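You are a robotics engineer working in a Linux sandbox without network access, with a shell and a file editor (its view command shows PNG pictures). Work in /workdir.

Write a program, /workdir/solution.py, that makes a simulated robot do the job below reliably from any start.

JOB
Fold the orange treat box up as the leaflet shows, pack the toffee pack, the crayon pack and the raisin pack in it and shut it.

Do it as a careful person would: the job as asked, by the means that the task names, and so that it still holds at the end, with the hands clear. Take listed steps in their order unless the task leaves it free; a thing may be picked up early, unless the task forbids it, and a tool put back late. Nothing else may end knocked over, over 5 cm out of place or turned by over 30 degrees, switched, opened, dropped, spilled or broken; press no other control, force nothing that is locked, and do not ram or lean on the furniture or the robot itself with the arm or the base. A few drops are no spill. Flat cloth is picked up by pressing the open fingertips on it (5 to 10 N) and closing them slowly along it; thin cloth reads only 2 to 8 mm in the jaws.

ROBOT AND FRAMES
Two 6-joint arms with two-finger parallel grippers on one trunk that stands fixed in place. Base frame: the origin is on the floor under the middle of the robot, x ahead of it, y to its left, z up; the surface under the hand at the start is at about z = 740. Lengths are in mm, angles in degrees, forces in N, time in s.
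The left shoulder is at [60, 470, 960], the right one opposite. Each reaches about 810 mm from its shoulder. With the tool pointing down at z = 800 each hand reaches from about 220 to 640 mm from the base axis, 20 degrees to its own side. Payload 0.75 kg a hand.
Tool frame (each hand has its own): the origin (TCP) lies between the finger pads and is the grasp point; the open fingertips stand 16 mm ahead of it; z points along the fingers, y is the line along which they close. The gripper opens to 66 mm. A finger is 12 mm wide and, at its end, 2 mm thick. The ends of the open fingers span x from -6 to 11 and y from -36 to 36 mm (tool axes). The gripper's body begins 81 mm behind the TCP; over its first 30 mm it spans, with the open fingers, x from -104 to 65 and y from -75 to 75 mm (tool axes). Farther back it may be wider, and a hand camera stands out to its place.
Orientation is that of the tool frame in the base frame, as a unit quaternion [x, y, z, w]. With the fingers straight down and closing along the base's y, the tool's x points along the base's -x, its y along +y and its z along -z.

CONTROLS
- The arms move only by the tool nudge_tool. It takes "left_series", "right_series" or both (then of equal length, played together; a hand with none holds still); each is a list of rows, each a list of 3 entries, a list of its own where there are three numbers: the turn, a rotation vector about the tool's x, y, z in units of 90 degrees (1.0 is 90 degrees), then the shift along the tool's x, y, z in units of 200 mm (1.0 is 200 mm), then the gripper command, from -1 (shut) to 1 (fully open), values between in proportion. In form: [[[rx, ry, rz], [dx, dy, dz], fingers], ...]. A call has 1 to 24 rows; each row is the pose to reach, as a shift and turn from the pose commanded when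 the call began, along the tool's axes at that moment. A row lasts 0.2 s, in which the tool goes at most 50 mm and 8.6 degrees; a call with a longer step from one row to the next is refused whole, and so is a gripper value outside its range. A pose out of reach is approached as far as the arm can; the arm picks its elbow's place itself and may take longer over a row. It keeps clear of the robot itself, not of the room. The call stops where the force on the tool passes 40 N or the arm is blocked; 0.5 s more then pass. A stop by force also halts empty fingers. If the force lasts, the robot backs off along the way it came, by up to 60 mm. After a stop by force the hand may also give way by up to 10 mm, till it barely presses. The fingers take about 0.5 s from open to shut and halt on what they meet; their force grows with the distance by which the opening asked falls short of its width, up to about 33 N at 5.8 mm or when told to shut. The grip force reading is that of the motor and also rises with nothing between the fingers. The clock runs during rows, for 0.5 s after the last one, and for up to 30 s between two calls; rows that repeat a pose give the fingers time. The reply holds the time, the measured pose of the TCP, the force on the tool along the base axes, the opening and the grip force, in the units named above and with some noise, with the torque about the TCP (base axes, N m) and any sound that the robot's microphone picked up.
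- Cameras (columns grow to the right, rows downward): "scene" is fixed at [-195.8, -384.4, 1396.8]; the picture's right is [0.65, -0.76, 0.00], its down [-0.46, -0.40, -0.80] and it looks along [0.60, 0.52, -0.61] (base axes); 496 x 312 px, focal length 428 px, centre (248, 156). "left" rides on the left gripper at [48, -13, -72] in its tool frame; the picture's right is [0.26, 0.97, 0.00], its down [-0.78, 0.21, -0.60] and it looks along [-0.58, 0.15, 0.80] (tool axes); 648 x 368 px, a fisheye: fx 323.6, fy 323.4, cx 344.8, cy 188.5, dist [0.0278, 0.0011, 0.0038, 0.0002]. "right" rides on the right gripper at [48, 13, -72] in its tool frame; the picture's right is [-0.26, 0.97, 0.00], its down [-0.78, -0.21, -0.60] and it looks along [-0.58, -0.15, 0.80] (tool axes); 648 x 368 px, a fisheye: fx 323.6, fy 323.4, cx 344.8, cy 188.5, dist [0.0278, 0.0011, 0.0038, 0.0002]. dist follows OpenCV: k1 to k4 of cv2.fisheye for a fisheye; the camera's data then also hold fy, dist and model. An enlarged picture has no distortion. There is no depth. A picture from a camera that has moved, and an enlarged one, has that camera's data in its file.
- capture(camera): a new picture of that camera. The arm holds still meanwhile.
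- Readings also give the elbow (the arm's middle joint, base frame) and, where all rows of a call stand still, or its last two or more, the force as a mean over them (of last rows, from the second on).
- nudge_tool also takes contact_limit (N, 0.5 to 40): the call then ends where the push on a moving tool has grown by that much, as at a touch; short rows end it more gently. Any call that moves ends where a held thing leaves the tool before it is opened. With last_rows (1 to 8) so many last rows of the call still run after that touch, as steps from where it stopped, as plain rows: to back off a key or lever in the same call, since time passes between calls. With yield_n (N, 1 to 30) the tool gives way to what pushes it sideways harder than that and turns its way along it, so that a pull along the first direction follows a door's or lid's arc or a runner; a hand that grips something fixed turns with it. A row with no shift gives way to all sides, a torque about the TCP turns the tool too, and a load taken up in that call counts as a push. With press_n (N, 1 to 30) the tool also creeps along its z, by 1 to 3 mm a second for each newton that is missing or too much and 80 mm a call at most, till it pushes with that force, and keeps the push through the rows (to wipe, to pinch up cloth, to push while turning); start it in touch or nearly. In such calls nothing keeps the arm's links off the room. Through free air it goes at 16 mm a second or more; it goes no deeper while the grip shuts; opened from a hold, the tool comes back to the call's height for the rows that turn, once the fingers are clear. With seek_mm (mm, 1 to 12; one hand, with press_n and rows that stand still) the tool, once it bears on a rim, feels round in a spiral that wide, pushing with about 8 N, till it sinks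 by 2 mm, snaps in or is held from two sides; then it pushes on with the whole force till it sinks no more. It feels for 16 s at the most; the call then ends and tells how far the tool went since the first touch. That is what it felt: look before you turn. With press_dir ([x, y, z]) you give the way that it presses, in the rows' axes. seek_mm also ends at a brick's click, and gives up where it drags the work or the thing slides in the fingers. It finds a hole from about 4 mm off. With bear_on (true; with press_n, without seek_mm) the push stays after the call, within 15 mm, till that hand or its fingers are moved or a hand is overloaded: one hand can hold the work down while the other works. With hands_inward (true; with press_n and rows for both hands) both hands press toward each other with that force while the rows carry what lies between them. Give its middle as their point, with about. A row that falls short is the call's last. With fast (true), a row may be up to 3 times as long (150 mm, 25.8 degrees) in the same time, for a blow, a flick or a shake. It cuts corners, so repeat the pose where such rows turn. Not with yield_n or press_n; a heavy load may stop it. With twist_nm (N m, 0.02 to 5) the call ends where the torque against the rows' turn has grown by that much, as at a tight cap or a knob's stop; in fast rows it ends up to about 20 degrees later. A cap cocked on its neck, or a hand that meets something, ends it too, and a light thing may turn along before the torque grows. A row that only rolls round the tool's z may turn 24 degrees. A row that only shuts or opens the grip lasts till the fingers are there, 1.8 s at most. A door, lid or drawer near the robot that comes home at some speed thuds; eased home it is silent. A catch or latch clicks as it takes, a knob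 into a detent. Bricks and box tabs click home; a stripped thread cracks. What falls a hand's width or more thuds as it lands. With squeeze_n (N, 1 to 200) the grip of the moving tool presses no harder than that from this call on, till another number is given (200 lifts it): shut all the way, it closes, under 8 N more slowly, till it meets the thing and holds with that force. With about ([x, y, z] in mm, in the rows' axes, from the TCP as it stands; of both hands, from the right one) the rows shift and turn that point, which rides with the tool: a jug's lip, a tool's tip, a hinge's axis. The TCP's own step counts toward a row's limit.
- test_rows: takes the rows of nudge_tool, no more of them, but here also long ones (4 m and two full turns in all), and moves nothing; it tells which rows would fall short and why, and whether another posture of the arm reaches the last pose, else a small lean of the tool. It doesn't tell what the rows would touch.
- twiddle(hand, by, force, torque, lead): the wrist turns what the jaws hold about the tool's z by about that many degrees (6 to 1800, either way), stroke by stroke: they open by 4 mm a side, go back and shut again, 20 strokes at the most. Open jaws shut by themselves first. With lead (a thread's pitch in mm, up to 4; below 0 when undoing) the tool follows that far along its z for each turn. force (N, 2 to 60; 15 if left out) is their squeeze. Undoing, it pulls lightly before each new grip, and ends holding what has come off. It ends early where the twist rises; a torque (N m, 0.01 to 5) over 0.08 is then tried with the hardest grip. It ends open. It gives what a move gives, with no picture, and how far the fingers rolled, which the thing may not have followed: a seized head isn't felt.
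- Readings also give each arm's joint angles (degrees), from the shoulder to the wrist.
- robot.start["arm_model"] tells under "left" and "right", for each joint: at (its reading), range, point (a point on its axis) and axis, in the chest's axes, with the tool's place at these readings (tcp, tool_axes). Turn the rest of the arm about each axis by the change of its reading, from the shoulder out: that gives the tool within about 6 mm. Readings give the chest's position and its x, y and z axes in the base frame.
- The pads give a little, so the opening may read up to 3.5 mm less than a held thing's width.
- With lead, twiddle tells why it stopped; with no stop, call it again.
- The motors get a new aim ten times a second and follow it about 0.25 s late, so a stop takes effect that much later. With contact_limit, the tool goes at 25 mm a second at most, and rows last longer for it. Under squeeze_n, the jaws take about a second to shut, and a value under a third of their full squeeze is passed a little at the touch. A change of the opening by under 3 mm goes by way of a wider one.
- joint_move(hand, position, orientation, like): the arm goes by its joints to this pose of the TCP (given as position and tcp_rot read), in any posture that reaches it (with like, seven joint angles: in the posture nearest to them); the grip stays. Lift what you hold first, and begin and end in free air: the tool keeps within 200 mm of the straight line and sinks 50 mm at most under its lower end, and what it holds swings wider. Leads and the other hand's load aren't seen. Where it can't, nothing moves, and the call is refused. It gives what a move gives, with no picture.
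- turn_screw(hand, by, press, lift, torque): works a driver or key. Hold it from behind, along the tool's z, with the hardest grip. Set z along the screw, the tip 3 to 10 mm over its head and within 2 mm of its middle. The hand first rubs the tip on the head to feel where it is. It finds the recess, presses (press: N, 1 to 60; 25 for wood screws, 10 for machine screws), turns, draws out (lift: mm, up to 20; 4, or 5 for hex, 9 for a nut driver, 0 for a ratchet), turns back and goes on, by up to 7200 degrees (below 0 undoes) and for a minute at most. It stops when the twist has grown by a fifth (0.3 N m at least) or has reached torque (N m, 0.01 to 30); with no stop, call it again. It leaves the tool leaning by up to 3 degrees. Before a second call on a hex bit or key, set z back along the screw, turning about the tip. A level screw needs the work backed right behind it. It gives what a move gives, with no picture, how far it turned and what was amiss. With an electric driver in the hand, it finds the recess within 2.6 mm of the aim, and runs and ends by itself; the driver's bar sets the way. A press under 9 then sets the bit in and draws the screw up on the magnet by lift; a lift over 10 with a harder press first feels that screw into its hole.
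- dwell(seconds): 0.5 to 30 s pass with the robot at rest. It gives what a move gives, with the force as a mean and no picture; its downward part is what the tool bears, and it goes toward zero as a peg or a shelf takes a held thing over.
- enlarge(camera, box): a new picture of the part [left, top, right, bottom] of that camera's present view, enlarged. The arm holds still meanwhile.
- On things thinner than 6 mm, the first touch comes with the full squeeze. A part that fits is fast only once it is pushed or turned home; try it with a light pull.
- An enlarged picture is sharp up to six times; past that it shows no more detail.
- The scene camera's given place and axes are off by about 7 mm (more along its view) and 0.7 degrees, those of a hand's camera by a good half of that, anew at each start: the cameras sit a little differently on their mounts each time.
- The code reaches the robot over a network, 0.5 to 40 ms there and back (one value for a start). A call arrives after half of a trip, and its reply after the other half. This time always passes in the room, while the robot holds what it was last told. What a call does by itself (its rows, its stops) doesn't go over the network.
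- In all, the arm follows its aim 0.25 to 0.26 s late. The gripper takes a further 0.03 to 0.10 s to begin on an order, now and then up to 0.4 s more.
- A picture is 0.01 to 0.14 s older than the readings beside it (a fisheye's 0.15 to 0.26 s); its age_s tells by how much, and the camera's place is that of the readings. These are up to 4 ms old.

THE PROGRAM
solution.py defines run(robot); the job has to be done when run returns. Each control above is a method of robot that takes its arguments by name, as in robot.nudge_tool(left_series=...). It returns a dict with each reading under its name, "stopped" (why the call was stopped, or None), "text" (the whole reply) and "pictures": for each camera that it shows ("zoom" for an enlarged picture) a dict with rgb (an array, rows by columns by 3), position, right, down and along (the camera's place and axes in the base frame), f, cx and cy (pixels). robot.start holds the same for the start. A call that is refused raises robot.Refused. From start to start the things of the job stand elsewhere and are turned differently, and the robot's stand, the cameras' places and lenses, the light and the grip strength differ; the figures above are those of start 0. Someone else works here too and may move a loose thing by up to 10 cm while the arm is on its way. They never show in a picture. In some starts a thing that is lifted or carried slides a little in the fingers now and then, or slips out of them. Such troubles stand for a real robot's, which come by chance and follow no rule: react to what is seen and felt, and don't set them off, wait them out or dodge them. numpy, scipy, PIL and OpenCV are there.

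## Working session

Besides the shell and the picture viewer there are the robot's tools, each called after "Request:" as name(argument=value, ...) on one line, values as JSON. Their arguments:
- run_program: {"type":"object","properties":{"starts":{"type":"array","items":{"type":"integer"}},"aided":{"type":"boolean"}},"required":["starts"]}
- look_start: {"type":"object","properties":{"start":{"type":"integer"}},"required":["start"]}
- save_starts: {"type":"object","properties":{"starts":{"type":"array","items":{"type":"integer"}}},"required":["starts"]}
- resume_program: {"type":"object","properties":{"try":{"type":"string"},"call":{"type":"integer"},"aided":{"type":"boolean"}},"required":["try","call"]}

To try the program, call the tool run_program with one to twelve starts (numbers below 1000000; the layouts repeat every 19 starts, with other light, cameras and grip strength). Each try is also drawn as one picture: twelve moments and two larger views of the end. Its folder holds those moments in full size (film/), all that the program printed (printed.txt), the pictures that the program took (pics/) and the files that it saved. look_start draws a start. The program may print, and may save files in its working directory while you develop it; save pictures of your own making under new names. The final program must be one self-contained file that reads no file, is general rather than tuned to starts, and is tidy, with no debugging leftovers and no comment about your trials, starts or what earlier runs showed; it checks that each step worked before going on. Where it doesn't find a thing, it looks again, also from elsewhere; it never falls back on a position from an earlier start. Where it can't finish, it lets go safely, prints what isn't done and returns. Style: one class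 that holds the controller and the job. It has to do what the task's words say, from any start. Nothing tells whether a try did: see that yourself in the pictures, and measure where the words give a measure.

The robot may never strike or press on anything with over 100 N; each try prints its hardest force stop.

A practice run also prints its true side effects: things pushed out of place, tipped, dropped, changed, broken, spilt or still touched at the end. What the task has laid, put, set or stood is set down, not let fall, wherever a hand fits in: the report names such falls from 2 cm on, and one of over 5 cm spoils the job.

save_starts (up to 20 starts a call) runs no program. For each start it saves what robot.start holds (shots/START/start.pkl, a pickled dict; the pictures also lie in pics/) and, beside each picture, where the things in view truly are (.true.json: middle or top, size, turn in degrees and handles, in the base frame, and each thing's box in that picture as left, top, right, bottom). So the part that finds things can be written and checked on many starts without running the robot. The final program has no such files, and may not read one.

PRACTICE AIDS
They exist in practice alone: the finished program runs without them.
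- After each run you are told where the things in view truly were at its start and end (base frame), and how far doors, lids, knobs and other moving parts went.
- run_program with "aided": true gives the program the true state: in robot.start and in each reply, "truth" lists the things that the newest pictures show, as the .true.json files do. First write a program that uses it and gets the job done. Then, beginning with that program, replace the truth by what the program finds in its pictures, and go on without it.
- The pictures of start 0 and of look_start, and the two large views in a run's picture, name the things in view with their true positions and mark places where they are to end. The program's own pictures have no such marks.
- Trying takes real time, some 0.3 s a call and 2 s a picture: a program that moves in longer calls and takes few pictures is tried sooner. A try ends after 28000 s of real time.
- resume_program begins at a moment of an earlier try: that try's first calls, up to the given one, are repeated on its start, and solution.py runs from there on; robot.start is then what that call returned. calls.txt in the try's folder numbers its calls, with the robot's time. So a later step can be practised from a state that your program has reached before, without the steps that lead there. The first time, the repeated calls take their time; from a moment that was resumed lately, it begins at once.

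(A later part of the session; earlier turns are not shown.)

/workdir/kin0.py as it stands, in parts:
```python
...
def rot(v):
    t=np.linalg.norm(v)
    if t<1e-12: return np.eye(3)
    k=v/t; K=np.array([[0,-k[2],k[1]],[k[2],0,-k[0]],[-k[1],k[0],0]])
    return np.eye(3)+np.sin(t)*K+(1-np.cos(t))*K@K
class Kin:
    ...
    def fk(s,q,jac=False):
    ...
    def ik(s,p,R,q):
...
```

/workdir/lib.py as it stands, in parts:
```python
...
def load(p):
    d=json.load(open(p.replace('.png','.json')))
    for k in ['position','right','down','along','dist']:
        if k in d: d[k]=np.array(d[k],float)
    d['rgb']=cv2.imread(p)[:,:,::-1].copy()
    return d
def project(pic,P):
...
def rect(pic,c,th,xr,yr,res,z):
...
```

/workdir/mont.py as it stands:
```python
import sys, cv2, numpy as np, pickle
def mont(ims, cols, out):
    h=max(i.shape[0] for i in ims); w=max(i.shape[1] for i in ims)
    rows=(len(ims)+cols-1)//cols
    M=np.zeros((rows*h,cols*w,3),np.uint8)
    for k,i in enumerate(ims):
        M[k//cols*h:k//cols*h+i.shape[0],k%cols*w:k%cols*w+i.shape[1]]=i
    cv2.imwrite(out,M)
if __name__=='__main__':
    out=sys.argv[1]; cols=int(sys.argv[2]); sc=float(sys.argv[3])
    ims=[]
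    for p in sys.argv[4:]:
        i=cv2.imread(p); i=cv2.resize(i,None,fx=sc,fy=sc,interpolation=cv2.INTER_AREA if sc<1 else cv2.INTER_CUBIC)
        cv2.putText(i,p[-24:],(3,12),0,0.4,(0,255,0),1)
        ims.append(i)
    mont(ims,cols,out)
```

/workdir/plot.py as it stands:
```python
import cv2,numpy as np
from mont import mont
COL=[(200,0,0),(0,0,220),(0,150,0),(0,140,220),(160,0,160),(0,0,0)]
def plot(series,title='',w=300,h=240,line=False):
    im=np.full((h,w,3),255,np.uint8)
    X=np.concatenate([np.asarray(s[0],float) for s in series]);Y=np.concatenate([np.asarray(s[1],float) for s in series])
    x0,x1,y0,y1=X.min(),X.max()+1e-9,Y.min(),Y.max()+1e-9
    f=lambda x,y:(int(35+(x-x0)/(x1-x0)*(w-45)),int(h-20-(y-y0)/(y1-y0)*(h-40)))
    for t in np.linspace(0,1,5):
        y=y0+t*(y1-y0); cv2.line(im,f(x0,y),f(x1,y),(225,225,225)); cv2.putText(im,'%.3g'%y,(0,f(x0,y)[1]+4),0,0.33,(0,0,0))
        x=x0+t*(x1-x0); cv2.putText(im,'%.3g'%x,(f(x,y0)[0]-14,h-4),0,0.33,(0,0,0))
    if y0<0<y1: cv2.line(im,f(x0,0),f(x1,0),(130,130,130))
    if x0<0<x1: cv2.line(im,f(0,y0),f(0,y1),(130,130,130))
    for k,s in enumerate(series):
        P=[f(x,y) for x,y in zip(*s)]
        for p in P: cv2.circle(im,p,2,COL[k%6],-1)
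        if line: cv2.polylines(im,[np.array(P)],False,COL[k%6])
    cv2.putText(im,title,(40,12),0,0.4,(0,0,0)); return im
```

View /workdir/v/a.png

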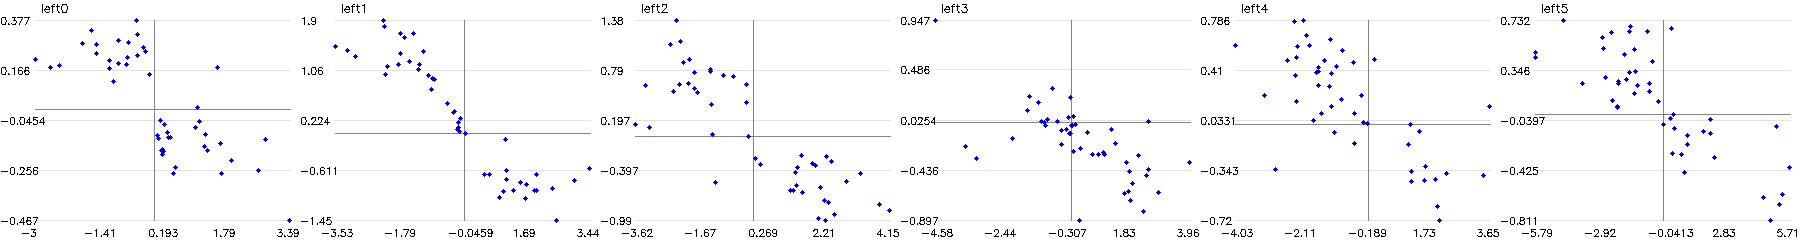

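```bash
cd /workdir; cat > vis0.py <<'E'
import numpy as np,cv2
from lib import *
from kin0 import rot
from scipy import ndimage as ndi
HALF=[(-89.5,0),(-91,5.5),(-95,9.3),(-100,10.7),(-100,81.7),(-98.5,81.7),(-96.5,104),(-81,128),(-57.5,128),(-54,124.5),(-54,81),(-51.5,81),(-51.5,84),(-52.7,90),(-52.7,134),(-48.7,134),(-45.8,187.5),(-9.7,187.5),(-8,190.5),
(8,190.5),(9.7,187.5),(45.8,187.5),(48.7,134),(52.7,134),(52.7,90),(51.5,84),(51.5,81),(54,81),(54,124.5),(57.5,128),(81,128),(96.5,104),(98.5,81.7),(101,81.7),(101,73),(102.5,73),(104,79),(109,86),(118,94.5),(130,103),(144,111),(178.5,111),(194,73.5),(201,73.5),(201,68.5),(221,68.5),(229,67.5),(236,63),(241,56),(243,46),(243,0)]
OUT=np.array(HALF+[(x,-y) for x,y in HALF[-2:0:-1]],float)
def samples(step=4):
    P=[];N=[]
    for a,b in zip(OUT,np.roll(OUT,-1,0)):
        L=np.linalg.norm(b-a); 
        if L<6: continue
        n=max(1,int(L/step)); d=(b-a)/L
        for t in (np.arange(n)+.5)/n:
            p=a+(b-a)*t
            if 50<abs(p[0])<56 and 78<abs(p[1])<124: continue
            if 98<p[0]<108 and abs(p[1])<92: continue
            P.append(p);N.append([-d[1],d[0]])
    return np.array(P),np.array(N)
def orange(rgb):
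    f=rgb.astype(np.float32); return (f[...,0]-f[...,2])
def campose(pic,x):
    q=dict(pic); R=rot(x[3:]/100)
    q['position']=pic['position']+x[:3]
    for k in('right','down','along'): q[k]=R@pic[k]
    return q
def fit(pic,c,th,ranges=(30,20,12,8,5,3,3,3),x=None,z=742,dbg=None):
    P,N=samples(); t=np.radians(th); R=np.array([[np.cos(t),-np.sin(t)],[np.sin(t),np.cos(t)]])
    W=np.c_[P@R.T+c[:2],np.full(len(P),z)]; WN=np.c_[N@R.T,np.zeros(len(P))]; WT=np.cross(WN,[0,0,1])
    O=cv2.GaussianBlur(orange(pic['rgb']),(0,0),0.7); V=pic['rgb'].max(2).astype(np.float32); h,w=O.shape
    x=np.zeros(6) if x is None else x.copy()
    for rg in ranges:
        q=campose(pic,x); u=project(q,W); tt=project(q,W+WT)-u; n=np.c_[-tt[:,1],tt[:,0]]; n/=np.linalg.norm(n,axis=1)[:,None]
        n*=np.sign(((project(q,W+WN)-u)*n).sum(1))[:,None]
        s=np.arange(-rg-3,rg+3.1,0.5); S=u[:,None]+n[:,None]*s[None,:,None]-0.5
        o=ndi.map_coordinates(O,[S[...,1],S[...,0]],order=1,cval=np.nan); v=ndi.map_coordinates(V,[S[...,1],S[...,0]],order=1,cval=np.nan)
        g=(o[:,4:-8]-o[:,8:-4]); good=(o[:,:-12]>50)&(o[:,12:]<30)&(v[:,12:]>90)
        g=np.nan_to_num(np.where(good,g,0)); k=g.argmax(1); i=np.arange(len(k)); ok=(g[i,k]>20)&(k>0)&(k<g.shape[1]-1)
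        k=k.clip(1,g.shape[1]-2); a,b,cc=g[i,k-1],g[i,k],g[i,k+1]
        d=s[6:-6][k]+0.5*np.clip(0.5*(a-cc)/(a-2*b+cc-1e-6),-.5,.5)
        tgt=(u+n*d[:,None])[ok]; nn=n[ok]
        f=lambda x:((project(campose(pic,x),W[ok])-tgt)*nn).sum(1)
        for it in range(6):
            r=f(x); Jm=np.array([(f(x+np.eye(6)[j]*.01)-r)/.01 for j in range(6)]).T
            wt=1/(1+(r/(rg/5))**2); H=Jm.T@(Jm*wt[:,None])+np.eye(6)*0.002*rg
            x=x-np.linalg.solve(H,Jm.T@(wt*r)+0.002*rg*x)
    r=f(x)
    return x,int((abs(r)<1).sum()),len(r),np.median(abs(r)),np.sqrt(np.diag(np.linalg.inv(H)))*0.4
E
cat > t.py <<'E'
from vis0 import *
import glob
np.set_printoptions(precision=2,suppress=True,linewidth=200)
res=0.3
fs=['runs/002_start18/pics/006_zoom.png']+sorted(glob.glob('runs/003_start18/pics/01*_zoom.png'))
x,*r=fit(load(fs[0]),np.array([406,111]),26); print(x,r)
M=None
for f in fs:
    im,ok=rect(campose(load(f),x),(406,111),26,(-110,250),(-200,200),res,742)
    if M is None: M=im
    M[ok]=im[ok]
M=M[:,:,::-1].copy()
cv2.polylines(M,[np.round(np.c_[(200-OUT[:,1])/res,(250-OUT[:,0])/res]*16).astype(np.int32)],True,(0,255,0),1,cv2.LINE_AA,4)
cv2.imwrite('v/a.png',M)
E
python3 t.py
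```

```text
[-8.88  5.71 -4.12  0.31 -0.06  1.62] [273, 309, np.float64(0.227616003016949), array([0.55, 0.31, 0.45, 0.06, 0.07, 0.03])]
```

View /workdir/v/a.png

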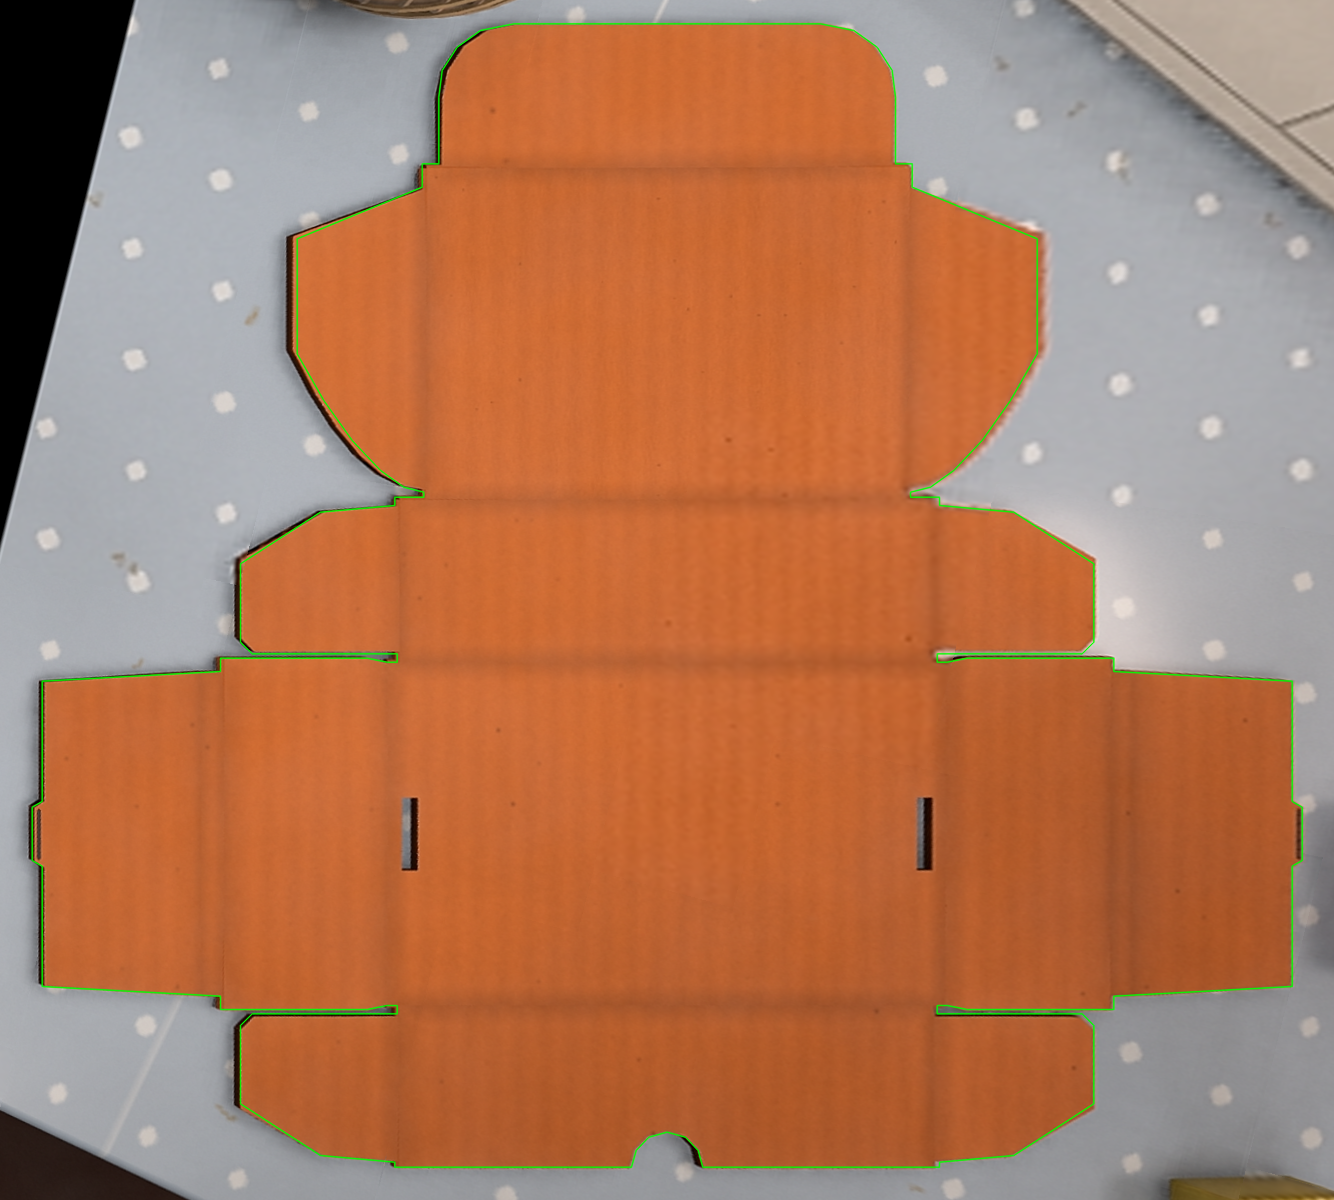

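```bash
cd /workdir; python3 - <<'E'
s=open('vis0.py').read()
s=s.replace("(118,94.5),(130,103),(144,111),(178.5,111)","(118,95),(130,104),(145,112.6),(179,112.6)").replace("(-81,128),(-57.5,128)","(-81,128.3),(-57.5,128.3)").replace("(57.5,128),(81,128)","(57.5,128.3),(81,128.3)").replace("(243,46),(243,0)","(242.7,46),(242.7,0)").replace("68.5","68.2")
open('vis0.py','w').write(s)
E
cat > t.py <<'E'
from vis0 import *
from kin0 import *
import pickle
np.set_printoptions(precision=1,suppress=True,linewidth=200)
D=pickle.load(open('runs/005_start5/data.pkl','rb'))
out=[];x=None;hp=None
for k,pic in D['pics']:
    l=D['log'][k];h=l['h'];r=l['r']
    best=None
    for x0 in [None,x]+[np.r_[0,0,0,v] for v in np.r_[np.eye(3)*6,-np.eye(3)*6]]:
        try: c=fit(pic,np.array([399,88.7]),2,x=x0)
        except Exception as e: continue
        if best is None or c[1]>best[1]: best=c
    x=best[0]
    p=np.array(r[h+'_position']);R=Rot.from_quat(r[h+'_tcp_rot']).as_matrix()
    E=rot(x[3:]/100); tip=p+R@[0,0,16]
    e=pic['position']+x[:3]+E@(tip-pic['position'])-tip
    print(k,h[0],np.array(r[h+'_joint angles'])[J],'tip err',e,'rot',x[3:]*.573,best[1:3],'%.2f'%best[3],best[4][:3])
    out.append((k,best))
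pickle.dump(out,open('pnp5.pkl','wb'))
E
python3 t.py
```

```text
1 l [48.8 39.7 51.9 -0.1 88.3 51. ] tip err [-10.2  10.1  13. ] rot [-4.6  5.   1.5] (193, 205) 0.29 [0.3 0.6 0.2]
5 l [ 52.2  43.1  70.4   0.   67.2 147.8] tip err [ 1.7 -2.9  8.2] rot [-3.3  4.7  2.3] (97, 98) 0.18 [0.7 0.5 0.5]
9 l [ 51.3  43.7  53.8  -0.2  84.6 -18.7] tip err [-5.3  8.4  4. ] rot [-4.   5.   5.1] (152, 161) 0.32 [0.2 0.5 0.2]
13 l [ 52.7  22.2  86.   -0.3  72.9 131.3] tip err [-2.4 -6.3  5.6] rot [-3.2  5.4  1.9] (121, 122) 0.16 [1.  0.7 0.8]
17 l [ 47.3  32.7  79.8  -0.1  67.4 -31.3] tip err [-7.9 10.6  6.3] rot [-4.6  4.5  6.4] (171, 179) 0.28 [0.2 0.3 0.2]
21 l [51.9 33.5 80.2  0.2 66.1 68.7] tip err [-6.3  2.7  6. ] rot [-3.6  4.6  2.1] (152, 166) 0.17 [0.2 0.5 0.1]
25 l [48.3 38.2 77.7  0.3 63.7 49.5] tip err [-14.1  -2.9  11.7] rot [-4.5  4.6  5.8] (152, 174) 0.31 [0.1 0.3 0.1]
29 l [49.8 27.1 91.9  9.  47.7 96.3] tip err [ 1.5 -0.   5.4] rot [-2.3  3.9  2.8] (135, 153) 0.43 [0.3 0.5 0.2]
33 l [56.5 25.2 93.7 -1.6 43.7 49. ] tip err [-2.1  7.1  4.8] rot [-3.3  5.8  6.6] (203, 214) 0.26 [0.1 0.3 0.1]
37 l [44.2 28.6 99.2 32.5 45.2 34.1] tip err [ 4.2 -1.8 17.9] rot [-3.2  2.2  3.4] (127, 130) 0.18 [0.1 0.4 0.2]
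41 l [ 58.1  23.7  94.4 -10.3  37.5  88.4] tip err [-3.  12.5 -4.9] rot [-3.1  6.7  4.1] (170, 189) 0.25 [0.2 0.5 0.2]
45 l [ 60.7  28.2  92.3 -18.5  52.2 163.3] tip err [0.1 3.6 0.1] rot [-2.1  4.8  4.4] (141, 141) 0.16 [0.4 0.4 0.5]
49 l [ 57.6  25.7  95.8  -7.8  47.1 175. ] tip err [4.1 4.1 3.8] rot [-2.8  5.   4.9] (109, 110) 0.22 [0.4 0.5 0.4]
53 l [ 57.2  25.8  92.8  -7.9  49.3 175.2] tip err [4.1 3.9 4.2] rot [-2.9  5.1  4.7] (121, 123) 0.23 [0.4 0.5 0.3]
57 l [ 57.3  27.3  91.6  -9.9  50.2 175.4] tip err [4.2 3.7 4.1] rot [-2.5  5.   4.8] (122, 124) 0.23 [0.4 0.4 0.3]
61 l [ 56.8  30.2  89.6  -8.2  52.3 175.1] tip err [4.2 3.  5.4] rot [-2.3  5.   4.7] (117, 120) 0.20 [0.4 0.4 0.3]
65 l [52.2 24.5 97.4 14.  55.2 40.5] tip err [-1.   0.9 10.7] rot [-3.5  4.5  7. ] (164, 166) 0.26 [0.1 0.4 0.2]
69 l [ 51.9  20.7  95.4 -12.7  59.9  45.1] tip err [-13.7   3.3   0.6] rot [-4.6  5.5  4.8] (207, 210) 0.29 [0.1 0.3 0.2]
73 l [56.2 29.4 83.  -7.4 58.4 77.9] tip err [-5.4 11.2  4.4] rot [-2.1  4.9  2.3] (160, 172) 0.16 [0.2 0.5 0.2]
77 l [44.7 20.  93.2 23.9 53.2 87.2] tip err [ 2.1 -2.2 10.2] rot [-2.   3.   1.9] (185, 196) 0.35 [0.3 0.4 0.1]
81 l [ 56.8  25.   91.5 -10.9  49.7 175.2] tip err [3.5 4.6 5.9] rot [-3.4  5.4  4.1] (134, 137) 0.18 [0.3 0.4 0.2]
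85 l [45.4 23.8 88.7 21.1 62.2 61.5] tip err [ 0.2  0.4 16. ] rot [-4.8  4.4  4.3] (197, 215) 0.33 [0.2 0.5 0.2]
90 l [43.3 44.2 71.6 21.1 76.7 83.3] tip err [ 2.5 -8.8 15.6] rot [-3.8  4.   4. ] (74, 75) 0.19 [0.6 0.4 0.1]
92 l [43.2 44.2 71.5 21.1 76.7 83.3] tip err [ 1.5 -6.3 15.2] rot [-4.2  3.6  4. ] (59, 64) 0.12 [0.5 0.3 0.1]
94 l [43.2 44.3 71.4 21.1 76.7 83.3] tip err [-2.9 -5.7 11.4] rot [-6.   2.2  4.6] (46, 51) 0.20 [1.1 0.8 0.6]
96 l [43.2 44.4 71.2 21.1 76.8 83.8] tip err [-2.7 -5.7 11.1] rot [-6.3  2.5  4.7] (53, 57) 0.22 [1.1 0.8 0.6]
98 l [43.2 44.4 71.1 21.1 76.8 83.6] tip err [-1.8 -6.1 11.9] rot [-6.   2.8  4.6] (55, 61) 0.21 [1.1 0.8 0.5]
101 r [ 53.   57.3  15.3   0.1 106.9  82.7] tip err [-0.4 -6.4 -3.1] rot [ 1.3 -0.6  3.6] (132, 138) 0.18 [0.7 0.5 0.4]
105 r [ 59.7  41.7  75.2   1.1  62.7 117. ] tip err [ 5.2 -2.4  1.7] rot [0.3 1.1 4.2] (60, 64) 0.18 [0.4 0.6 0.8]
109 r [58.7 68.6 15.2  2.2 93.2 57.1] tip err [ 4.2  1.  -8.1] rot [0.8 0.  2.9] (167, 183) 0.27 [0.1 0.2 0.1]
113 r [58.6 60.6 17.4  0.9 98.8 53.2] tip err [ 5.2  0.8 -6.8] rot [ 0.8 -0.4  3.1] (212, 217) 0.26 [0.2 0.3 0.2]
117 r [57.9 34.1 84.3  1.1 60.3 75.7] tip err [ 8.9  4.6 -2. ] rot [1.1 0.5 5. ] (118, 129) 0.26 [0.2 0.3 0.4]
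121 r [ 64.5  38.5  63.5   0.2  74.6 141.4] tip err [-1.7 -4.4 -8.5] rot [0.8 0.1 4.5] (72, 74) 0.12 [0.9 0.8 1.3]
125 r [59.6 40.1 75.   0.6 61.6 16.7] tip err [ 4.9  4.5 -6.7] rot [ 0.7 -0.2  1.3] (188, 200) 0.25 [0.1 0.2 0.2]
129 r [ 62.4  29.2 109.1 -50.6  12.4 174.1] tip err [-1.7  1.  -9.7] rot [-0.  -0.2  2.9] (99, 106) 0.18 [0.1 0.2 0.4]
133 r [ 75.7  44.5  71.7 -35.1  60.8  11.9] tip err [ 7.5  5.6 -5.5] rot [-0.1  0.7  1.4] (205, 216) 0.30 [0.1 0.3 0.2]
137 r [ 67.8  35.8  78.9   7.8  59.4 -50. ] tip err [ 2.6 10.6 -8.8] rot [ 1.1 -1.5  2.7] (63, 64) 0.14 [0.5 1.7 1.9]
141 r [ 76.2  26.8  82.  -32.1  74.5  77. ] tip err [ 5.5 -1.2 -6. ] rot [-0.8  1.4  5. ] (151, 155) 0.21 [0.2 0.6 0.5]
145 r [ 83.   47.3  50.8 -25.5  92.7  37.1] tip err [12.  -4.4 -1. ] rot [0.5 0.5 1.4] (291, 294) 0.22 [0.1 0.4 0.2]
149 r [ 80.8  36.1  81.2 -41.5  59.8  34.7] tip err [ 5.2  5.1 -5.1] rot [-2.2  1.   1. ] (229, 238) 0.25 [0.1 0.5 0.2]
153 r [ 62.2  26.3  96.7  -1.7  48.8 103.8] tip err [-0.1 -1.  -6.7] rot [-0.  -0.4  4.6] (67, 71) 0.17 [0.2 0.8 0.9]
157 r [ 68.3  37.1  83.  -13.5  47.8 -51. ] tip err [ 1.2 11.7 -6.8] rot [ 0.3 -0.4  1. ] (130, 132) 0.16 [0.1 0.5 0.6]
161 r [ 68.6  39.4  86.8   5.1  41.2 106.6] tip err [ 1.2 -0.9 -9. ] rot [ 0.3 -1.2  5.1] (89, 90) 0.24 [0.3 0.8 0.7]
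165 r [ 77.1  36.7  83.2 -31.3  47.6  64.3] tip err [ 5.7  3.3 -7. ] rot [-0.4  0.9  0.9] (206, 215) 0.25 [0.1 0.3 0.2]
169 r [ 63.9  45.3  63.7 -16.6  79.5  36.2] tip err [-2.1  7.4 -6.5] rot [ 2.2 -0.3  3.7] (205, 217) 0.34 [0.1 0.2 0.2]
173 r [ 79.5  38.   79.1 -29.5  60.8 150.2] tip err [ 3.2 -3.8 -8.4] rot [-1.3  1.6  4.7] (131, 136) 0.22 [0.1 0.5 0.5]
177 r [ 72.5  57.   39.3 -27.   92.6 -29.6] tip err [ 4.1  5.9 -9.3] rot [0.5 0.7 1.5] (197, 206) 0.30 [0.1 0.3 0.2]
181 r [ 60.1  32.2  92.4  -7.7  37.3 -14.2] tip err [ 5.6 11.  -5.9] rot [-0.7 -1.4  3.4] (209, 219) 0.23 [0.1 0.2 0.1]
185 r [64.8 51.7 48.5 -2.5 80.1 52.4] tip err [ 6.4 -1.9 -8.2] rot [ 0.8 -0.4  4.8] (218, 232) 0.29 [0.1 0.3 0.2]
190 r [ 65.5  50.3  62.  -16.5  75.3  42.1] tip err [ 6.6 -0.2 -7.6] rot [0.  0.8 3. ] (153, 170) 0.33 [0.1 0.1 0.2]
192 r [ 65.4  50.6  61.6 -16.5  75.7  42. ] tip err [ 6.8 -0.2 -7.7] rot [-0.   0.9  3. ] (145, 161) 0.28 [0.1 0.1 0.2]
194 r [ 65.4  50.6  61.6 -16.7  75.6  42.1] tip err [ 6.6  0.1 -7.7] rot [-0.1  0.8  2.9] (128, 141) 0.16 [0.1 0.1 0.2]
196 r [ 65.4  50.7  61.6 -16.6  75.6  42.1] tip err [ 6.3  0.1 -7.2] rot [0.1 1.  2.8] (96, 103) 0.16 [0.1 0.2 0.5]
198 r [ 65.4  50.7  61.6 -16.6  75.6  42.1] tip err [ 6.2  0.  -7. ] rot [0.2 1.1 2.8] (77, 83) 0.14 [0.1 0.2 0.5]
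```

```bash
cd /workdir; cat > t.py <<'E'
from vis0 import *
from kin0 import *
from plot import *
import pickle
from scipy.optimize import least_squares
np.set_printoptions(precision=2,suppress=True,linewidth=200)
D=pickle.load(open('runs/005_start5/data.pkl','rb')); O=dict(pickle.load(open('pnp5.pkl','rb')))
ims=[]
for h in ['left','right']:
    K=Kin(D['start'],h); S=[]
    Q=[np.radians(l['r'][h+'_joint angles'])[J] for l in D['log']]
    for k,pic in D['pics']:
        l=D['log'][k]
        if l['h']!=h or k in(94,96,98,194,196,198): continue
        r=l['r'];p=np.array(r[h+'_position']);R=Rot.from_quat(r[h+'_tcp_rot']).as_matrix()
        q=K.ik(p,R,Q[k]); C=np.c_[pic['right'],pic['down'],pic['along']]
        t=campose(pic,O[k][0]); Ct=np.c_[t['right'],t['down'],t['along']]
        S.append(dict(q=q,dq=Q[k]-Q[k-1],cp=R.T@(pic['position']-p),cR=R.T@C,tp=t['position'],tR=Ct,k=k))
    def model(x,s,mode):
        dq=x[:6].copy()
        p,R,Jm,P,A=K.fk(s['q'],True)
        com=p+R@[x[30],x[31],-110]
        tau=np.cross(com-P,[0,0,-1.]);tau=(tau*A).sum(1)
        if mode&1: dq=dq+x[12:18]*np.tanh(np.degrees(s['dq'])/0.5)
        if mode&2: dq=dq+x[18:24]*tau/300
        if mode&4: dq=dq+x[24:30]*np.tanh(tau/2)
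        p,R=K.fk(s['q']+np.radians(dq))
        return p+R@(s['cp']+x[6:9]),R@rot(np.radians(x[9:12]))@s['cR'],tau
    def res(x,mode):
        o=[]
        for s in S:
            p,R,_=model(x,s,mode); a=Rot.from_matrix(s['tR']@R.T).as_rotvec(); o.append(np.r_[s['tp']-p+np.cross(a,[0,0,-100]),np.degrees(a)*3])
        return np.r_[np.ravel(o),x*np.r_[[.1]*6,[.1]*3,[1]*3,[.2]*18,.01,.01]]
    for mode in [0,1,2,3,4,6,7]:
        x0=np.zeros(32);x0[30]=-10
        f=least_squares(res,x0,args=(mode,),loss='soft_l1'); e=f.fun[:-32].reshape(-1,6)
        print(h,mode,'rms',e.std(0),'\n   off',f.x[:6],'cam',f.x[6:12],'dir',f.x[12:18],'\n   compl',f.x[18:24],'gsign',f.x[24:])
        if mode==0:
            E=[];T=[]
            for s in S:
                x=f.x;R=s['tR']@(rot(np.radians(x[9:12]))@s['cR']).T; p=s['tp']-R@(s['cp']+x[6:9])
                E.append(np.degrees(K.ik(p,R,s['q'])-s['q'])); T.append(model(x,s,0)[2])
            E=np.array(E);T=np.array(T);DQ=np.degrees([s['dq'] for s in S])
            ims+=[plot([(np.arcsinh(DQ[:,j]),E[:,j])],h+' dq'+str(j),h=180) for j in range(6)]+[plot([(T[:,j],E[:,j])],h+' tau'+str(j),h=180) for j in range(6)]
mont(ims,6,'v/a.png')
E
python3 t.py
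```

```text
left 0 rms [1.86 3.52 2.66 2.11 1.82 4.37] 
   off [-2.62 -0.75  1.06  6.62  0.13 -1.35] cam [ 6.73 -2.42 -3.66 -0.01 -0.14  0.01] dir [0. 0. 0. 0. 0. 0.] 
   compl [0. 0. 0. 0. 0. 0.] gsign [0. 0. 0. 0. 0. 0. 0. 0.]
left 1 rms [1.78 2.23 2.08 2.06 1.7  2.75] 
   off [-2.73 -0.81  0.74  6.51  0.5  -0.85] cam [ 6.52 -0.98 -1.77 -0.06 -0.12  0.01] dir [-0.09 -0.29 -0.24 -0.5  -0.27 -1.4 ] 
   compl [0. 0. 0. 0. 0. 0.] gsign [0. 0. 0. 0. 0. 0. 0. 0.]
left 2 rms [1.83 3.13 2.62 2.03 1.53 3.22] 
   off [-2.91 -0.69  0.05  6.91  0.79 -0.87] cam [12.04  2.08  0.11 -1.41  1.89 -0.04] dir [ 0.  0.  0. -0. -0. -0.] 
   compl [ 0.   -0.36  0.78  5.63  3.35 -1.07] gsign [  0.     0.     0.     0.     0.     0.   153.35 107.63]
left 3 rms [1.74 2.12 2.01 2.06 1.47 2.03] 
   off [-2.84 -2.28  1.01  6.65  1.04 -0.56] cam [ 8.58 -0.04  2.31 -0.37  1.   -0.  ] dir [-0.07 -0.29 -0.25 -0.41 -0.25 -1.33] 
   compl [-0.    0.61 -0.54  7.49  5.16  0.57] gsign [ 0.    0.    0.    0.   -0.    0.   61.3  16.33]
left 4 rms [1.84 3.66 2.54 1.88 1.64 4.27] 
   off [-2.66 -0.87  0.64  6.48  0.81 -1.28] cam [ 6.25 -2.67  0.05  0.15 -0.08  0.02] dir [ 0. -0. -0.  0. -0. -0.] 
   compl [-0.  0.  0.  0. -0.  0.] gsign [ 0.   -0.22  0.16  0.58 -0.01 -3.67 -1.25 -0.  ]
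left 6 rms [1.79 3.53 2.45 1.86 1.63 4.29] 
   off [-2.65 -0.93 -0.27  6.43  0.92 -1.32] cam [ 6.1  -2.51  0.66  0.11 -0.08  0.01] dir [ 0. -0. -0.  0. -0. -0.] 
   compl [ 0.    0.02  1.18  4.01  2.29 -0.01] gsign [-0.   -0.23 -0.07  0.4  -0.14 -0.98 -4.44  1.61]
left 7 rms [1.62 2.27 1.93 1.82 1.45 2.31] 
   off [-2.83 -2.11  0.33  6.37  1.12 -1.02] cam [ 6.84 -0.73  3.27 -0.21  0.12  0.01] dir [-0.08 -0.28 -0.19 -0.44 -0.2  -1.52] 
   compl [-0.    0.82  0.16  3.69 -0.57  0.5 ] gsign [ 0.   -0.54  0.09  0.48  0.33 -0.31  4.43  7.72]
right 0 rms [2.98 2.56 2.7  2.   1.69 4.26] 
   off [ 0.11 -0.27  0.37  0.52 -0.99 -3.13] cam [-5.45 -3.88  8.69  0.26  0.09 -0.04] dir [0. 0. 0. 0. 0. 0.] 
   compl [0. 0. 0. 0. 0. 0.] gsign [ 0.  0.  0.  0.  0.  0. -0.  0.]
right 1 rms [2.69 2.18 2.63 1.9  1.44 2.29] 
   off [ 0.05 -0.14  0.11  0.75 -0.81 -3.21] cam [-4.39 -4.37  8.45  0.3   0.06 -0.03] dir [-0.18 -0.03 -0.1  -0.35 -0.07 -1.44] 
   compl [0. 0. 0. 0. 0. 0.] gsign [ 0.  0.  0.  0.  0.  0. -0.  0.]
right 2 rms [2.86 2.27 2.68 1.99 1.64 3.33] 
   off [ 0.16 -1.53  0.4   0.3  -0.54 -3.26] cam [-2.3  -6.92 14.43  1.87  1.36  0.01] dir [ 0. -0.  0.  0. -0.  0.] 
   compl [-0.    0.34 -0.03  5.85  4.25 -0.58] gsign [  -0.     -0.      0.     -0.      0.      0.     79.95 -102.28]
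right 3 rms [2.62 2.08 2.59 1.76 1.3  2.09] 
   off [ 0.14 -1.06 -0.19  0.45 -0.8  -3.13] cam [-3.84 -5.93 11.7   1.07  0.48 -0.01] dir [-0.16 -0.07 -0.12 -0.31 -0.14 -1.14] 
   compl [ 0.    0.29  0.57  4.04  1.91 -2.74] gsign [  0.    -0.    -0.     0.     0.     0.    32.81 -72.4 ]
right 4 rms [2.94 2.53 2.68 2.04 1.52 3.68] 
   off [ 0.07 -0.19  0.24  0.25 -0.88 -3.42] cam [-5.11 -3.77  8.6   0.27  0.17 -0.02] dir [ 0.  0.  0.  0.  0. -0.] 
   compl [ 0. -0. -0. -0.  0. -0.] gsign [  0.    -0.05   0.06   0.34  -0.18  -1.07 -15.66   2.31]
right 6 rms [2.92 2.41 2.71 1.84 1.61 3.6 ] 
   off [ 0.14 -0.7   0.11  0.17 -0.77 -3.15] cam [-5.34 -4.03 12.17  0.38  0.13 -0.03] dir [-0.  0. -0. -0. -0. -0.] 
   compl [ 0.    0.09  0.37  3.39  1.31 -0.19] gsign [-0.   -0.17  0.03  0.38 -0.08 -1.73 -3.18 -4.01]
right 7 rms [2.7  2.06 2.52 1.8  1.28 2.13] 
   off [ 0.08 -0.17 -1.51  0.29 -0.8  -3.3 ] cam [-4.92 -4.81  9.82  0.48  0.01 -0.03] dir [-0.18 -0.06 -0.12 -0.28 -0.17 -1.31] 
   compl [-0.   -0.06  2.23  1.72  0.3  -0.37] gsign [ 0.   -0.04 -0.37  0.54 -0.03 -0.22 -8.21 -5.67]
```

View /workdir/v/a.png

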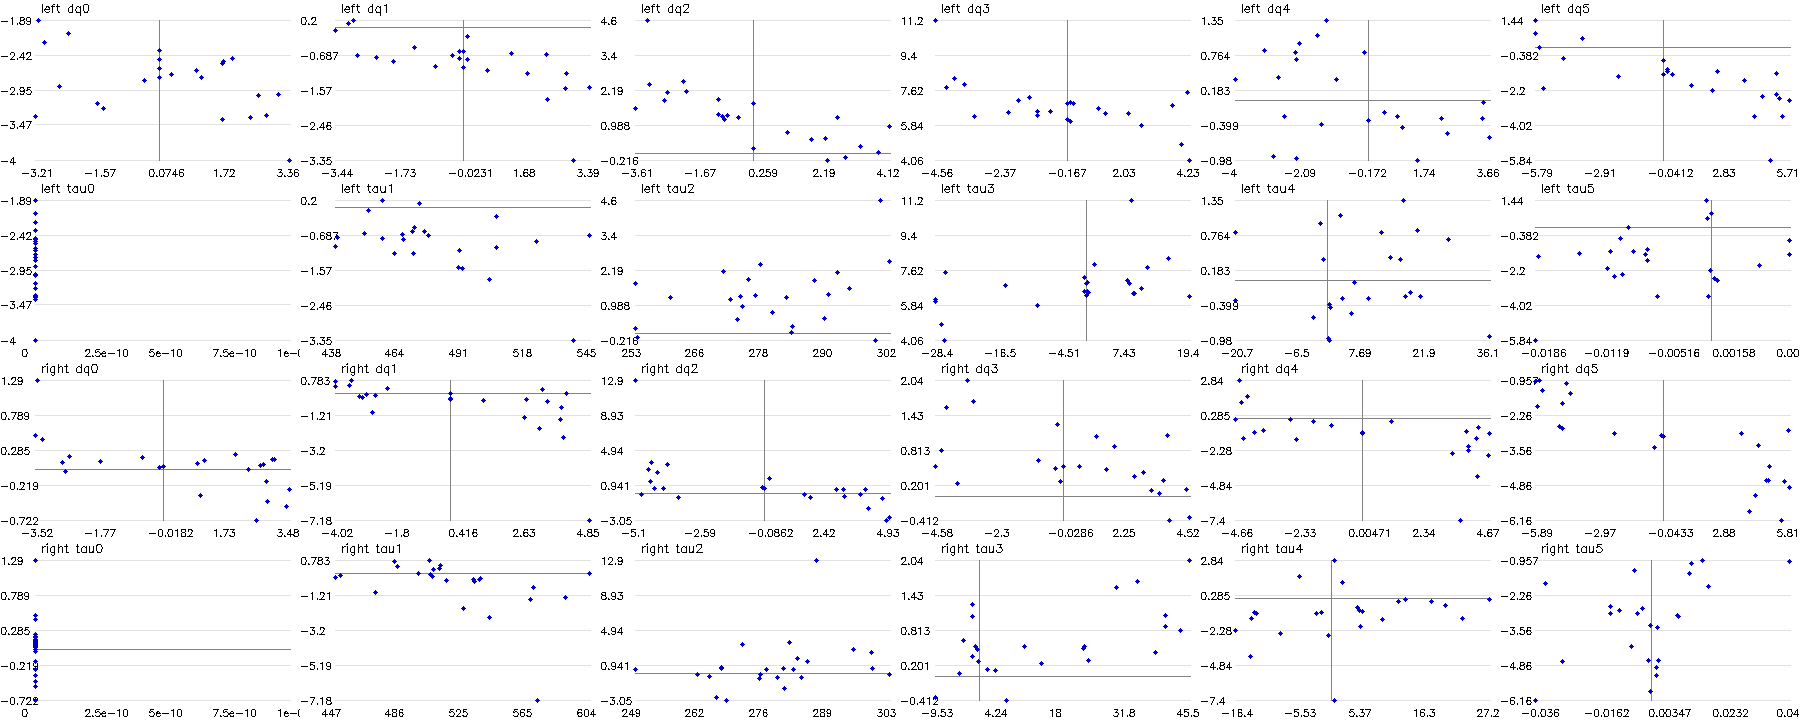

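```bash
cd /workdir; cat > core1.py <<'E'
import pickle, cv2
np.set_printoptions(precision=1,suppress=True,linewidth=200)
DOWN=np.array([[-1.,0,0],[0,1,0],[0,0,-1]])
def Rz(a): return rot(np.radians([0,0,a]))
def Ry(a): return rot(np.radians([0,a,0]))
def Rx(a): return rot(np.radians([a,0,0]))
LO=np.radians([-170,-100,12,-170,-100,-170]);HI=np.radians([170,66,170,170,120,170])
class C:
    def __init__(s,robot):
        s.r=robot; s.last=robot.start; s.log=[]
        s.K={h:Kin(robot.start,h) for h in('left','right')}
        s.qc={h:s.K[h].q0.copy() for h in s.K}; s.g={h:66. for h in s.K}
    def q(s,h):
        return s.K[h].ik(np.array(s.last[h+'_position']),Rot.from_quat(s.last[h+'_tcp_rot']).as_matrix(),np.radians(s.last[h+'_joint angles'])[J])
    def ok(s,h,p,R):
        q=s.K[h].ik(p,R,s.K[h].q0); a,B=s.K[h].fk(q)
        return q if np.linalg.norm(a-p)<.1 and np.all(q>LO) and np.all(q<HI) and q[4]>.3 else None
    def moveq(s,h,q,g=None,hold=3,step=40):
        K=s.K[h]; g=s.g[h] if g is None else g
        p0,R0=K.fk(s.qc[h]); p,R=K.fk(q); q0=s.qc[h]
        n=int(max(1,np.ceil(np.linalg.norm(p-p0)/step),np.ceil(np.degrees(np.abs(q-q0).sum())/8)))
        if n>20: s.moveq(h,(q+q0)/2,g,0); return s.moveq(h,q,g,hold)
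        rows=[]
        for k in list(range(1,n+1))+[n]*hold:
            p,R=K.fk(q0+(q-q0)*k/n)
            rows.append([list(Rot.from_matrix(R0.T@R).as_rotvec()/(np.pi/2)),list(R0.T@(p-p0)/200),g/33-1])
        s.last=s.r.nudge_tool(**{h+'_series':rows}); s.qc[h]=q.copy(); s.g[h]=g
        s.log.append(dict(h=h,qc=q.copy(),q=s.q(h),g=g,r={k:v for k,v in s.last.items() if k!='text'}))
E
cat kin0.py core1.py - > solution.py <<'E'
def run(robot):
    c=C(robot); rng=np.random.default_rng(1)
    b=[t for t in robot.start['truth'] if t['name']=='orange treat box'][0]
    B=np.array(b['centre'])
    pics=[]
    for h,o,sg in(('left','right',1),('right','left',-1)):
        c.moveq(o,c.ok(o,np.array([300,-sg*250+50,1060.]),DOWN))
        for k in range(26):
            while True:
                yaw=rng.uniform(-60,60)
                R=Rx(rng.uniform(-45,10)*sg*(k>3))@Ry(rng.uniform(-40,10)*(k>3))@Rz(yaw)@DOWN
                p=B+[rng.uniform(-70,20),rng.uniform(-90,50),rng.uniform(80,170) if k else 200]
                q=c.ok(h,p,R)
                if q is not None: break
            c.moveq(h,q)
            r=robot.capture(camera=h); pics.append((len(c.log)-1,r['pictures'][h]))
            for j in range(2):
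                c.moveq(h,c.qc[h]+np.radians(rng.choice([-1,1],6)*[1.5,3.5,3,3,3,4]*rng.uniform(.2,1,6)))
            r=robot.capture(camera=h); pics.append((len(c.log)-1,r['pictures'][h]))
        c.moveq(h,c.K[h].q0)
    pickle.dump(dict(log=c.log,pics=pics,start=robot.start),open('data.pkl','wb'))
E
```

```text
(no output)
```

Request:
run_program(starts=[5], aided=true)

```text
start 5: the program ran to its end; ended at 435 s after 283 calls; force stops 0; side effects: none; picture: runs/006_start5/film.png
truly, at the start (base frame, mm): orange treat box middle [399.0, 89.0, 741.0], turned -88.0 degrees; toffee pack middle [337.0, -168.0, 749.0], turned -99.0 degrees; orange treat box inside top [403.0, 89.0, 743.0], turned -88.0 degrees; crayon pack middle [540.0, -110.0, 748.0], turned -93.0 degrees; raisin pack middle [519.0, -186.0, 749.0], turned -90.0 degrees; orange treat box back wall middle [475.0, 91.0, 741.0], turned to -0.0 degrees (shut 90.0, open 0.0); orange treat box front wall middle [323.0, 86.0, 741.0], turned to 0.0 degrees (shut 90.0, open 0.0); orange treat box left outer wall middle [395.0, 197.0, 741.0], turned to -0.0 degrees (shut 90.0, open 0.0); orange treat box left back ear middle [470.0, 193.0, 741.0], turned to 0.0 degrees (shut 90.0, open 0.0); orange treat box left front ear middle [321.0, 188.0, 741.0], turned to -0.0 degrees (shut 90.0, open 0.0); orange treat box left wall top middle [394.0, 224.0, 741.0], turned to -0.0 degrees (shut 90.0, open 0.0); orange treat box right outer wall middle [403.0, -19.0, 741.0], turned to -0.0 degrees (shut 90.0, open 0.0); orange treat box left inner wall middle [393.0, 251.0, 741.0], turned to 0.0 degrees (shut 90.0, open 0.0); orange treat box right back ear middle [477.0, -11.0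, 741.0], turned to 0.0 degrees (shut 90.0, open 0.0); orange treat box right front ear middle [328.0, -16.0, 741.0], turned to -0.0 degrees (shut 90.0, open 0.0); orange treat box lid middle [549.0, 94.0, 741.0], turned to -0.0 degrees (shut 90.0, open 0.0)
truly, at the end (base frame, mm): orange treat box middle [399.0, 89.0, 741.0], turned -88.0 degrees; toffee pack middle [337.0, -168.0, 749.0], turned -99.0 degrees; orange treat box inside top [403.0, 89.0, 743.0], turned -88.0 degrees; crayon pack middle [540.0, -110.0, 748.0], turned -93.0 degrees; raisin pack middle [519.0, -186.0, 749.0], turned -90.0 degrees; orange treat box right inner wall middle [405.0, -74.0, 741.0], turned to 0.0 degrees (shut 90.0, open 0.0); orange treat box right wall top middle [404.0, -47.0, 741.0], turned to -0.0 degrees (shut 90.0, open 0.0); orange treat box right front ear middle [328.0, -16.0, 741.0], turned to -0.0 degrees (shut 90.0, open 0.0); orange treat box right outer wall middle [403.0, -19.0, 741.0], turned to -0.0 degrees (shut 90.0, open 0.0); handle tip middle [359.0, 342.0, 746.0], turned 0.0 degrees; handle tip middle [359.0, 390.0, 746.0], turned 0.0 degrees; orange treat box left inner wall middle [393.0, 251.0, 741.0], turned to 0.0 degrees (shut 90.0, open 0.0); orange treat box left front ear middle [321.0, 188.0, 741.0], turned to -0.0 degrees (shut 90.0, open 0.0); orange treat box left wall top middle [394.0, 224.0, 741.0], turned to -0.0 degrees (shut 90.0, open 0.0); orange treat box left outer wall middle [395.0, 197.0, 741.0], turned to -0.0 degrees (shut 90.0, open 0.0); orange treat box right back ear middle [477.0, -11.0, 741.0], turned to 0.0 degrees (shut 90.0, open 0.0)
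truly, parts that move: orange treat box back wall turns from 90 (shut) to 0 (open) degrees: -0 at the start, -0 to -0 on the way, -0 at the end; orange treat box front wall turns from 90 (shut) to 0 (open) degrees: 0 at the start, 0 to 0 on the way, 0 at the end; orange treat box left outer wall turns from 90 (shut) to 0 (open) degrees: -0 at the start, -0 to -0 on the way, -0 at the end; orange treat box left back ear turns from 90 (shut) to 0 (open) degrees: 0 at the start, 0 to 0 on the way, 0 at the end; orange treat box left front ear turns from 90 (shut) to 0 (open) degrees: -0 at the start, -0 to -0 on the way, -0 at the end; orange treat box left wall top turns from 90 (shut) to 0 (open) degrees: -0 at the start, -0 to -0 on the way, -0 at the end; orange treat box right outer wall turns from 90 (shut) to 0 (open) degrees: -0 at the start, -0 to -0 on the way, -0 at the end; orange treat box left inner wall turns from 90 (shut) to 0 (open) degrees: 0 at the start, 0 to 0 on the way, 0 at the end
```

```bash
cd /workdir; cat > t2.py <<'E'
from vis0 import *
from kin0 import *
from plot import *
import pickle
np.set_printoptions(precision=1,suppress=True,linewidth=200)
D=pickle.load(open('runs/006_start5/data.pkl','rb'))
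ims=[]
for h in ['left','right']:
    L=[l for l in D['log'] if l['h']==h]
    Q=np.degrees([l['q'] for l in L]);QC=np.degrees([l['qc'] for l in L])
    for j in range(6): ims.append(plot([(np.arcsinh(QC[1:,j]-Q[:-1,j]),(Q-QC)[1:,j])],h+str(j),h=200))
mont(ims,6,'v/b.png')
out=[];x=None;hp=None
for k,pic in D['pics']:
    best=None
    for x0 in [None,x]+[np.r_[0,0,0,v] for v in np.r_[np.eye(3)*6,-np.eye(3)*6]]:
        try: c=fit(pic,np.array([399,88.7]),2,x=x0)
        except Exception as e: continue
        if best is None or c[1]>best[1]: best=c
    x=best[0]
    out.append((k,best))
print([o[1][1] for o in out])
pickle.dump(out,open('pnp6.pkl','wb'))
E
python3 t2.py; sed -i "s/005_start5/006_start5/; s/pnp5/pnp6/; s/k in(94,96,98,194,196,198)/O[k][1]<100/; s/for mode in \[0,1,2,3,4,6,7\]/for mode in [0,1,2,3,7]/" t.py; python3 t.py
```

```text
[189, 193, 154, 160, 133, 135, 210, 187, 129, 132, 149, 149, 162, 141, 93, 163, 158, 212, 125, 133, 171, 160, 133, 47, 150, 165, 105, 106, 130, 108, 167, 173, 167, 158, 177, 178, 150, 140, 166, 169, 166, 159, 138, 144, 137, 106, 155, 148, 133, 133, 143, 182, 182, 214, 160, 159, 160, 95, 196, 197, 161, 155, 192, 140, 165, 175, 136, 163, 176, 141, 165, 154, 146, 135, 91, 73, 142, 155, 165, 174, 121, 127, 173, 162, 165, 176, 150, 127, 92, 136, 158, 186, 122, 140, 133, 108, 143, 140, 145, 147, 213, 157, 173, 154]
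left 0 rms [0.59 1.23 1.08 1.01 0.82 0.63] 
   off [-2.65 -0.68  0.64  6.6   0.58 -1.16] cam [ 6.22  0.09 -1.58  0.18 -0.29  0.  ] dir [0. 0. 0. 0. 0. 0.] 
   compl [0. 0. 0. 0. 0. 0.] gsign [ 0.  0.  0.  0.  0.  0. -0.  0.]
left 1 rms [0.57 1.25 1.06 0.99 0.83 0.62] 
   off [-2.65 -0.72  0.66  6.59  0.56 -1.15] cam [ 6.18  0.09 -1.47  0.19 -0.27  0.  ] dir [-0.    0.04 -0.   -0.02 -0.   -0.01] 
   compl [0. 0. 0. 0. 0. 0.] gsign [ 0.  0.  0.  0.  0.  0. -0.  0.]
left 2 rms [0.63 1.27 0.96 0.93 0.81 0.64] 
   off [-2.7  -1.18  0.43  6.48  0.44 -1.19] cam [ 6.75 -0.33 -1.47  0.22 -0.16  0.  ] dir [ 0. -0.  0. -0.  0.  0.] 
   compl [-0.    0.23  0.31 -0.27  0.34 -0.84] gsign [  0.     0.     0.    -0.    -0.    -0.    35.29 -74.97]
left 3 rms [0.54 1.25 0.85 0.9  0.94 0.61] 
   off [-2.68 -1.21  0.69  6.61  0.36 -1.2 ] cam [ 6.18 -0.32 -1.32  0.23 -0.36  0.  ] dir [-0.01  0.01 -0.   -0.01 -0.02 -0.01] 
   compl [ 0.    0.34  0.17 -0.28 -0.62  0.79] gsign [  0.     0.    -0.     0.    -0.     0.   138.78  94.81]
left 7 rms [0.64 1.29 0.82 1.01 0.85 0.58] 
   off [-2.71 -1.    1.44  6.62  0.47 -1.22] cam [ 6.6  -0.31 -0.95  0.18 -0.34  0.  ] dir [-0.   -0.   -0.03 -0.02  0.02  0.  ] 
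   compl [ 0.    0.26 -1.    0.02  0.41 -0.96] gsign [ -0.    -0.25   0.36   0.04   0.11   0.06 -95.44  -7.76]
right 0 rms [0.81 1.12 0.97 0.59 0.48 0.57] 
   off [ 0.18 -0.16  0.23  0.32 -0.86 -2.93] cam [-4.84 -4.71  9.6   0.17  0.1  -0.03] dir [0. 0. 0. 0. 0. 0.] 
   compl [0. 0. 0. 0. 0. 0.] gsign [0. 0. 0. 0. 0. 0. 0. 0.]
right 1 rms [0.77 1.09 0.93 0.63 0.49 0.57] 
   off [ 0.18 -0.17  0.24  0.31 -0.87 -2.94] cam [-4.77 -4.65  9.58  0.17  0.12 -0.03] dir [-0.01 -0.02 -0.   -0.04  0.05  0.02] 
   compl [0. 0. 0. 0. 0. 0.] gsign [0. 0. 0. 0. 0. 0. 0. 0.]
right 2 rms [0.79 1.06 0.92 0.66 0.41 0.54] 
   off [ 0.2  -0.62  0.28  0.22 -0.84 -2.91] cam [-4.85 -4.62  9.78  0.15  0.13 -0.01] dir [-0.  0. -0. -0.  0. -0.] 
   compl [ 0.    0.22 -0.01  0.8  -1.31 -0.16] gsign [ -0.     0.    -0.    -0.     0.     0.    -8.08 -28.06]
right 3 rms [0.75 1.03 0.88 0.68 0.43 0.55] 
   off [ 0.2  -0.75  0.73  0.23 -0.79 -2.9 ] cam [-4.82 -4.59  9.62  0.13  0.13 -0.01] dir [-0.02 -0.03 -0.   -0.02  0.02  0.02] 
   compl [ 0.    0.31 -0.49  0.75 -1.16 -0.72] gsign [ -0.     0.    -0.    -0.     0.    -0.   -11.43 -16.27]
right 7 rms [0.67 0.98 0.91 0.7  0.48 0.52] 
   off [ 0.19 -0.6   0.65  0.25 -0.72 -2.87] cam [-4.79 -4.46  9.59  0.1   0.12 -0.02] dir [-0.01 -0.04 -0.   -0.02  0.02  0.04] 
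   compl [ 0.    0.3  -0.53  1.49 -1.13  1.08] gsign [ -0.    -0.15   0.16  -0.12  -0.02  -0.12 -18.29  -2.44]
```

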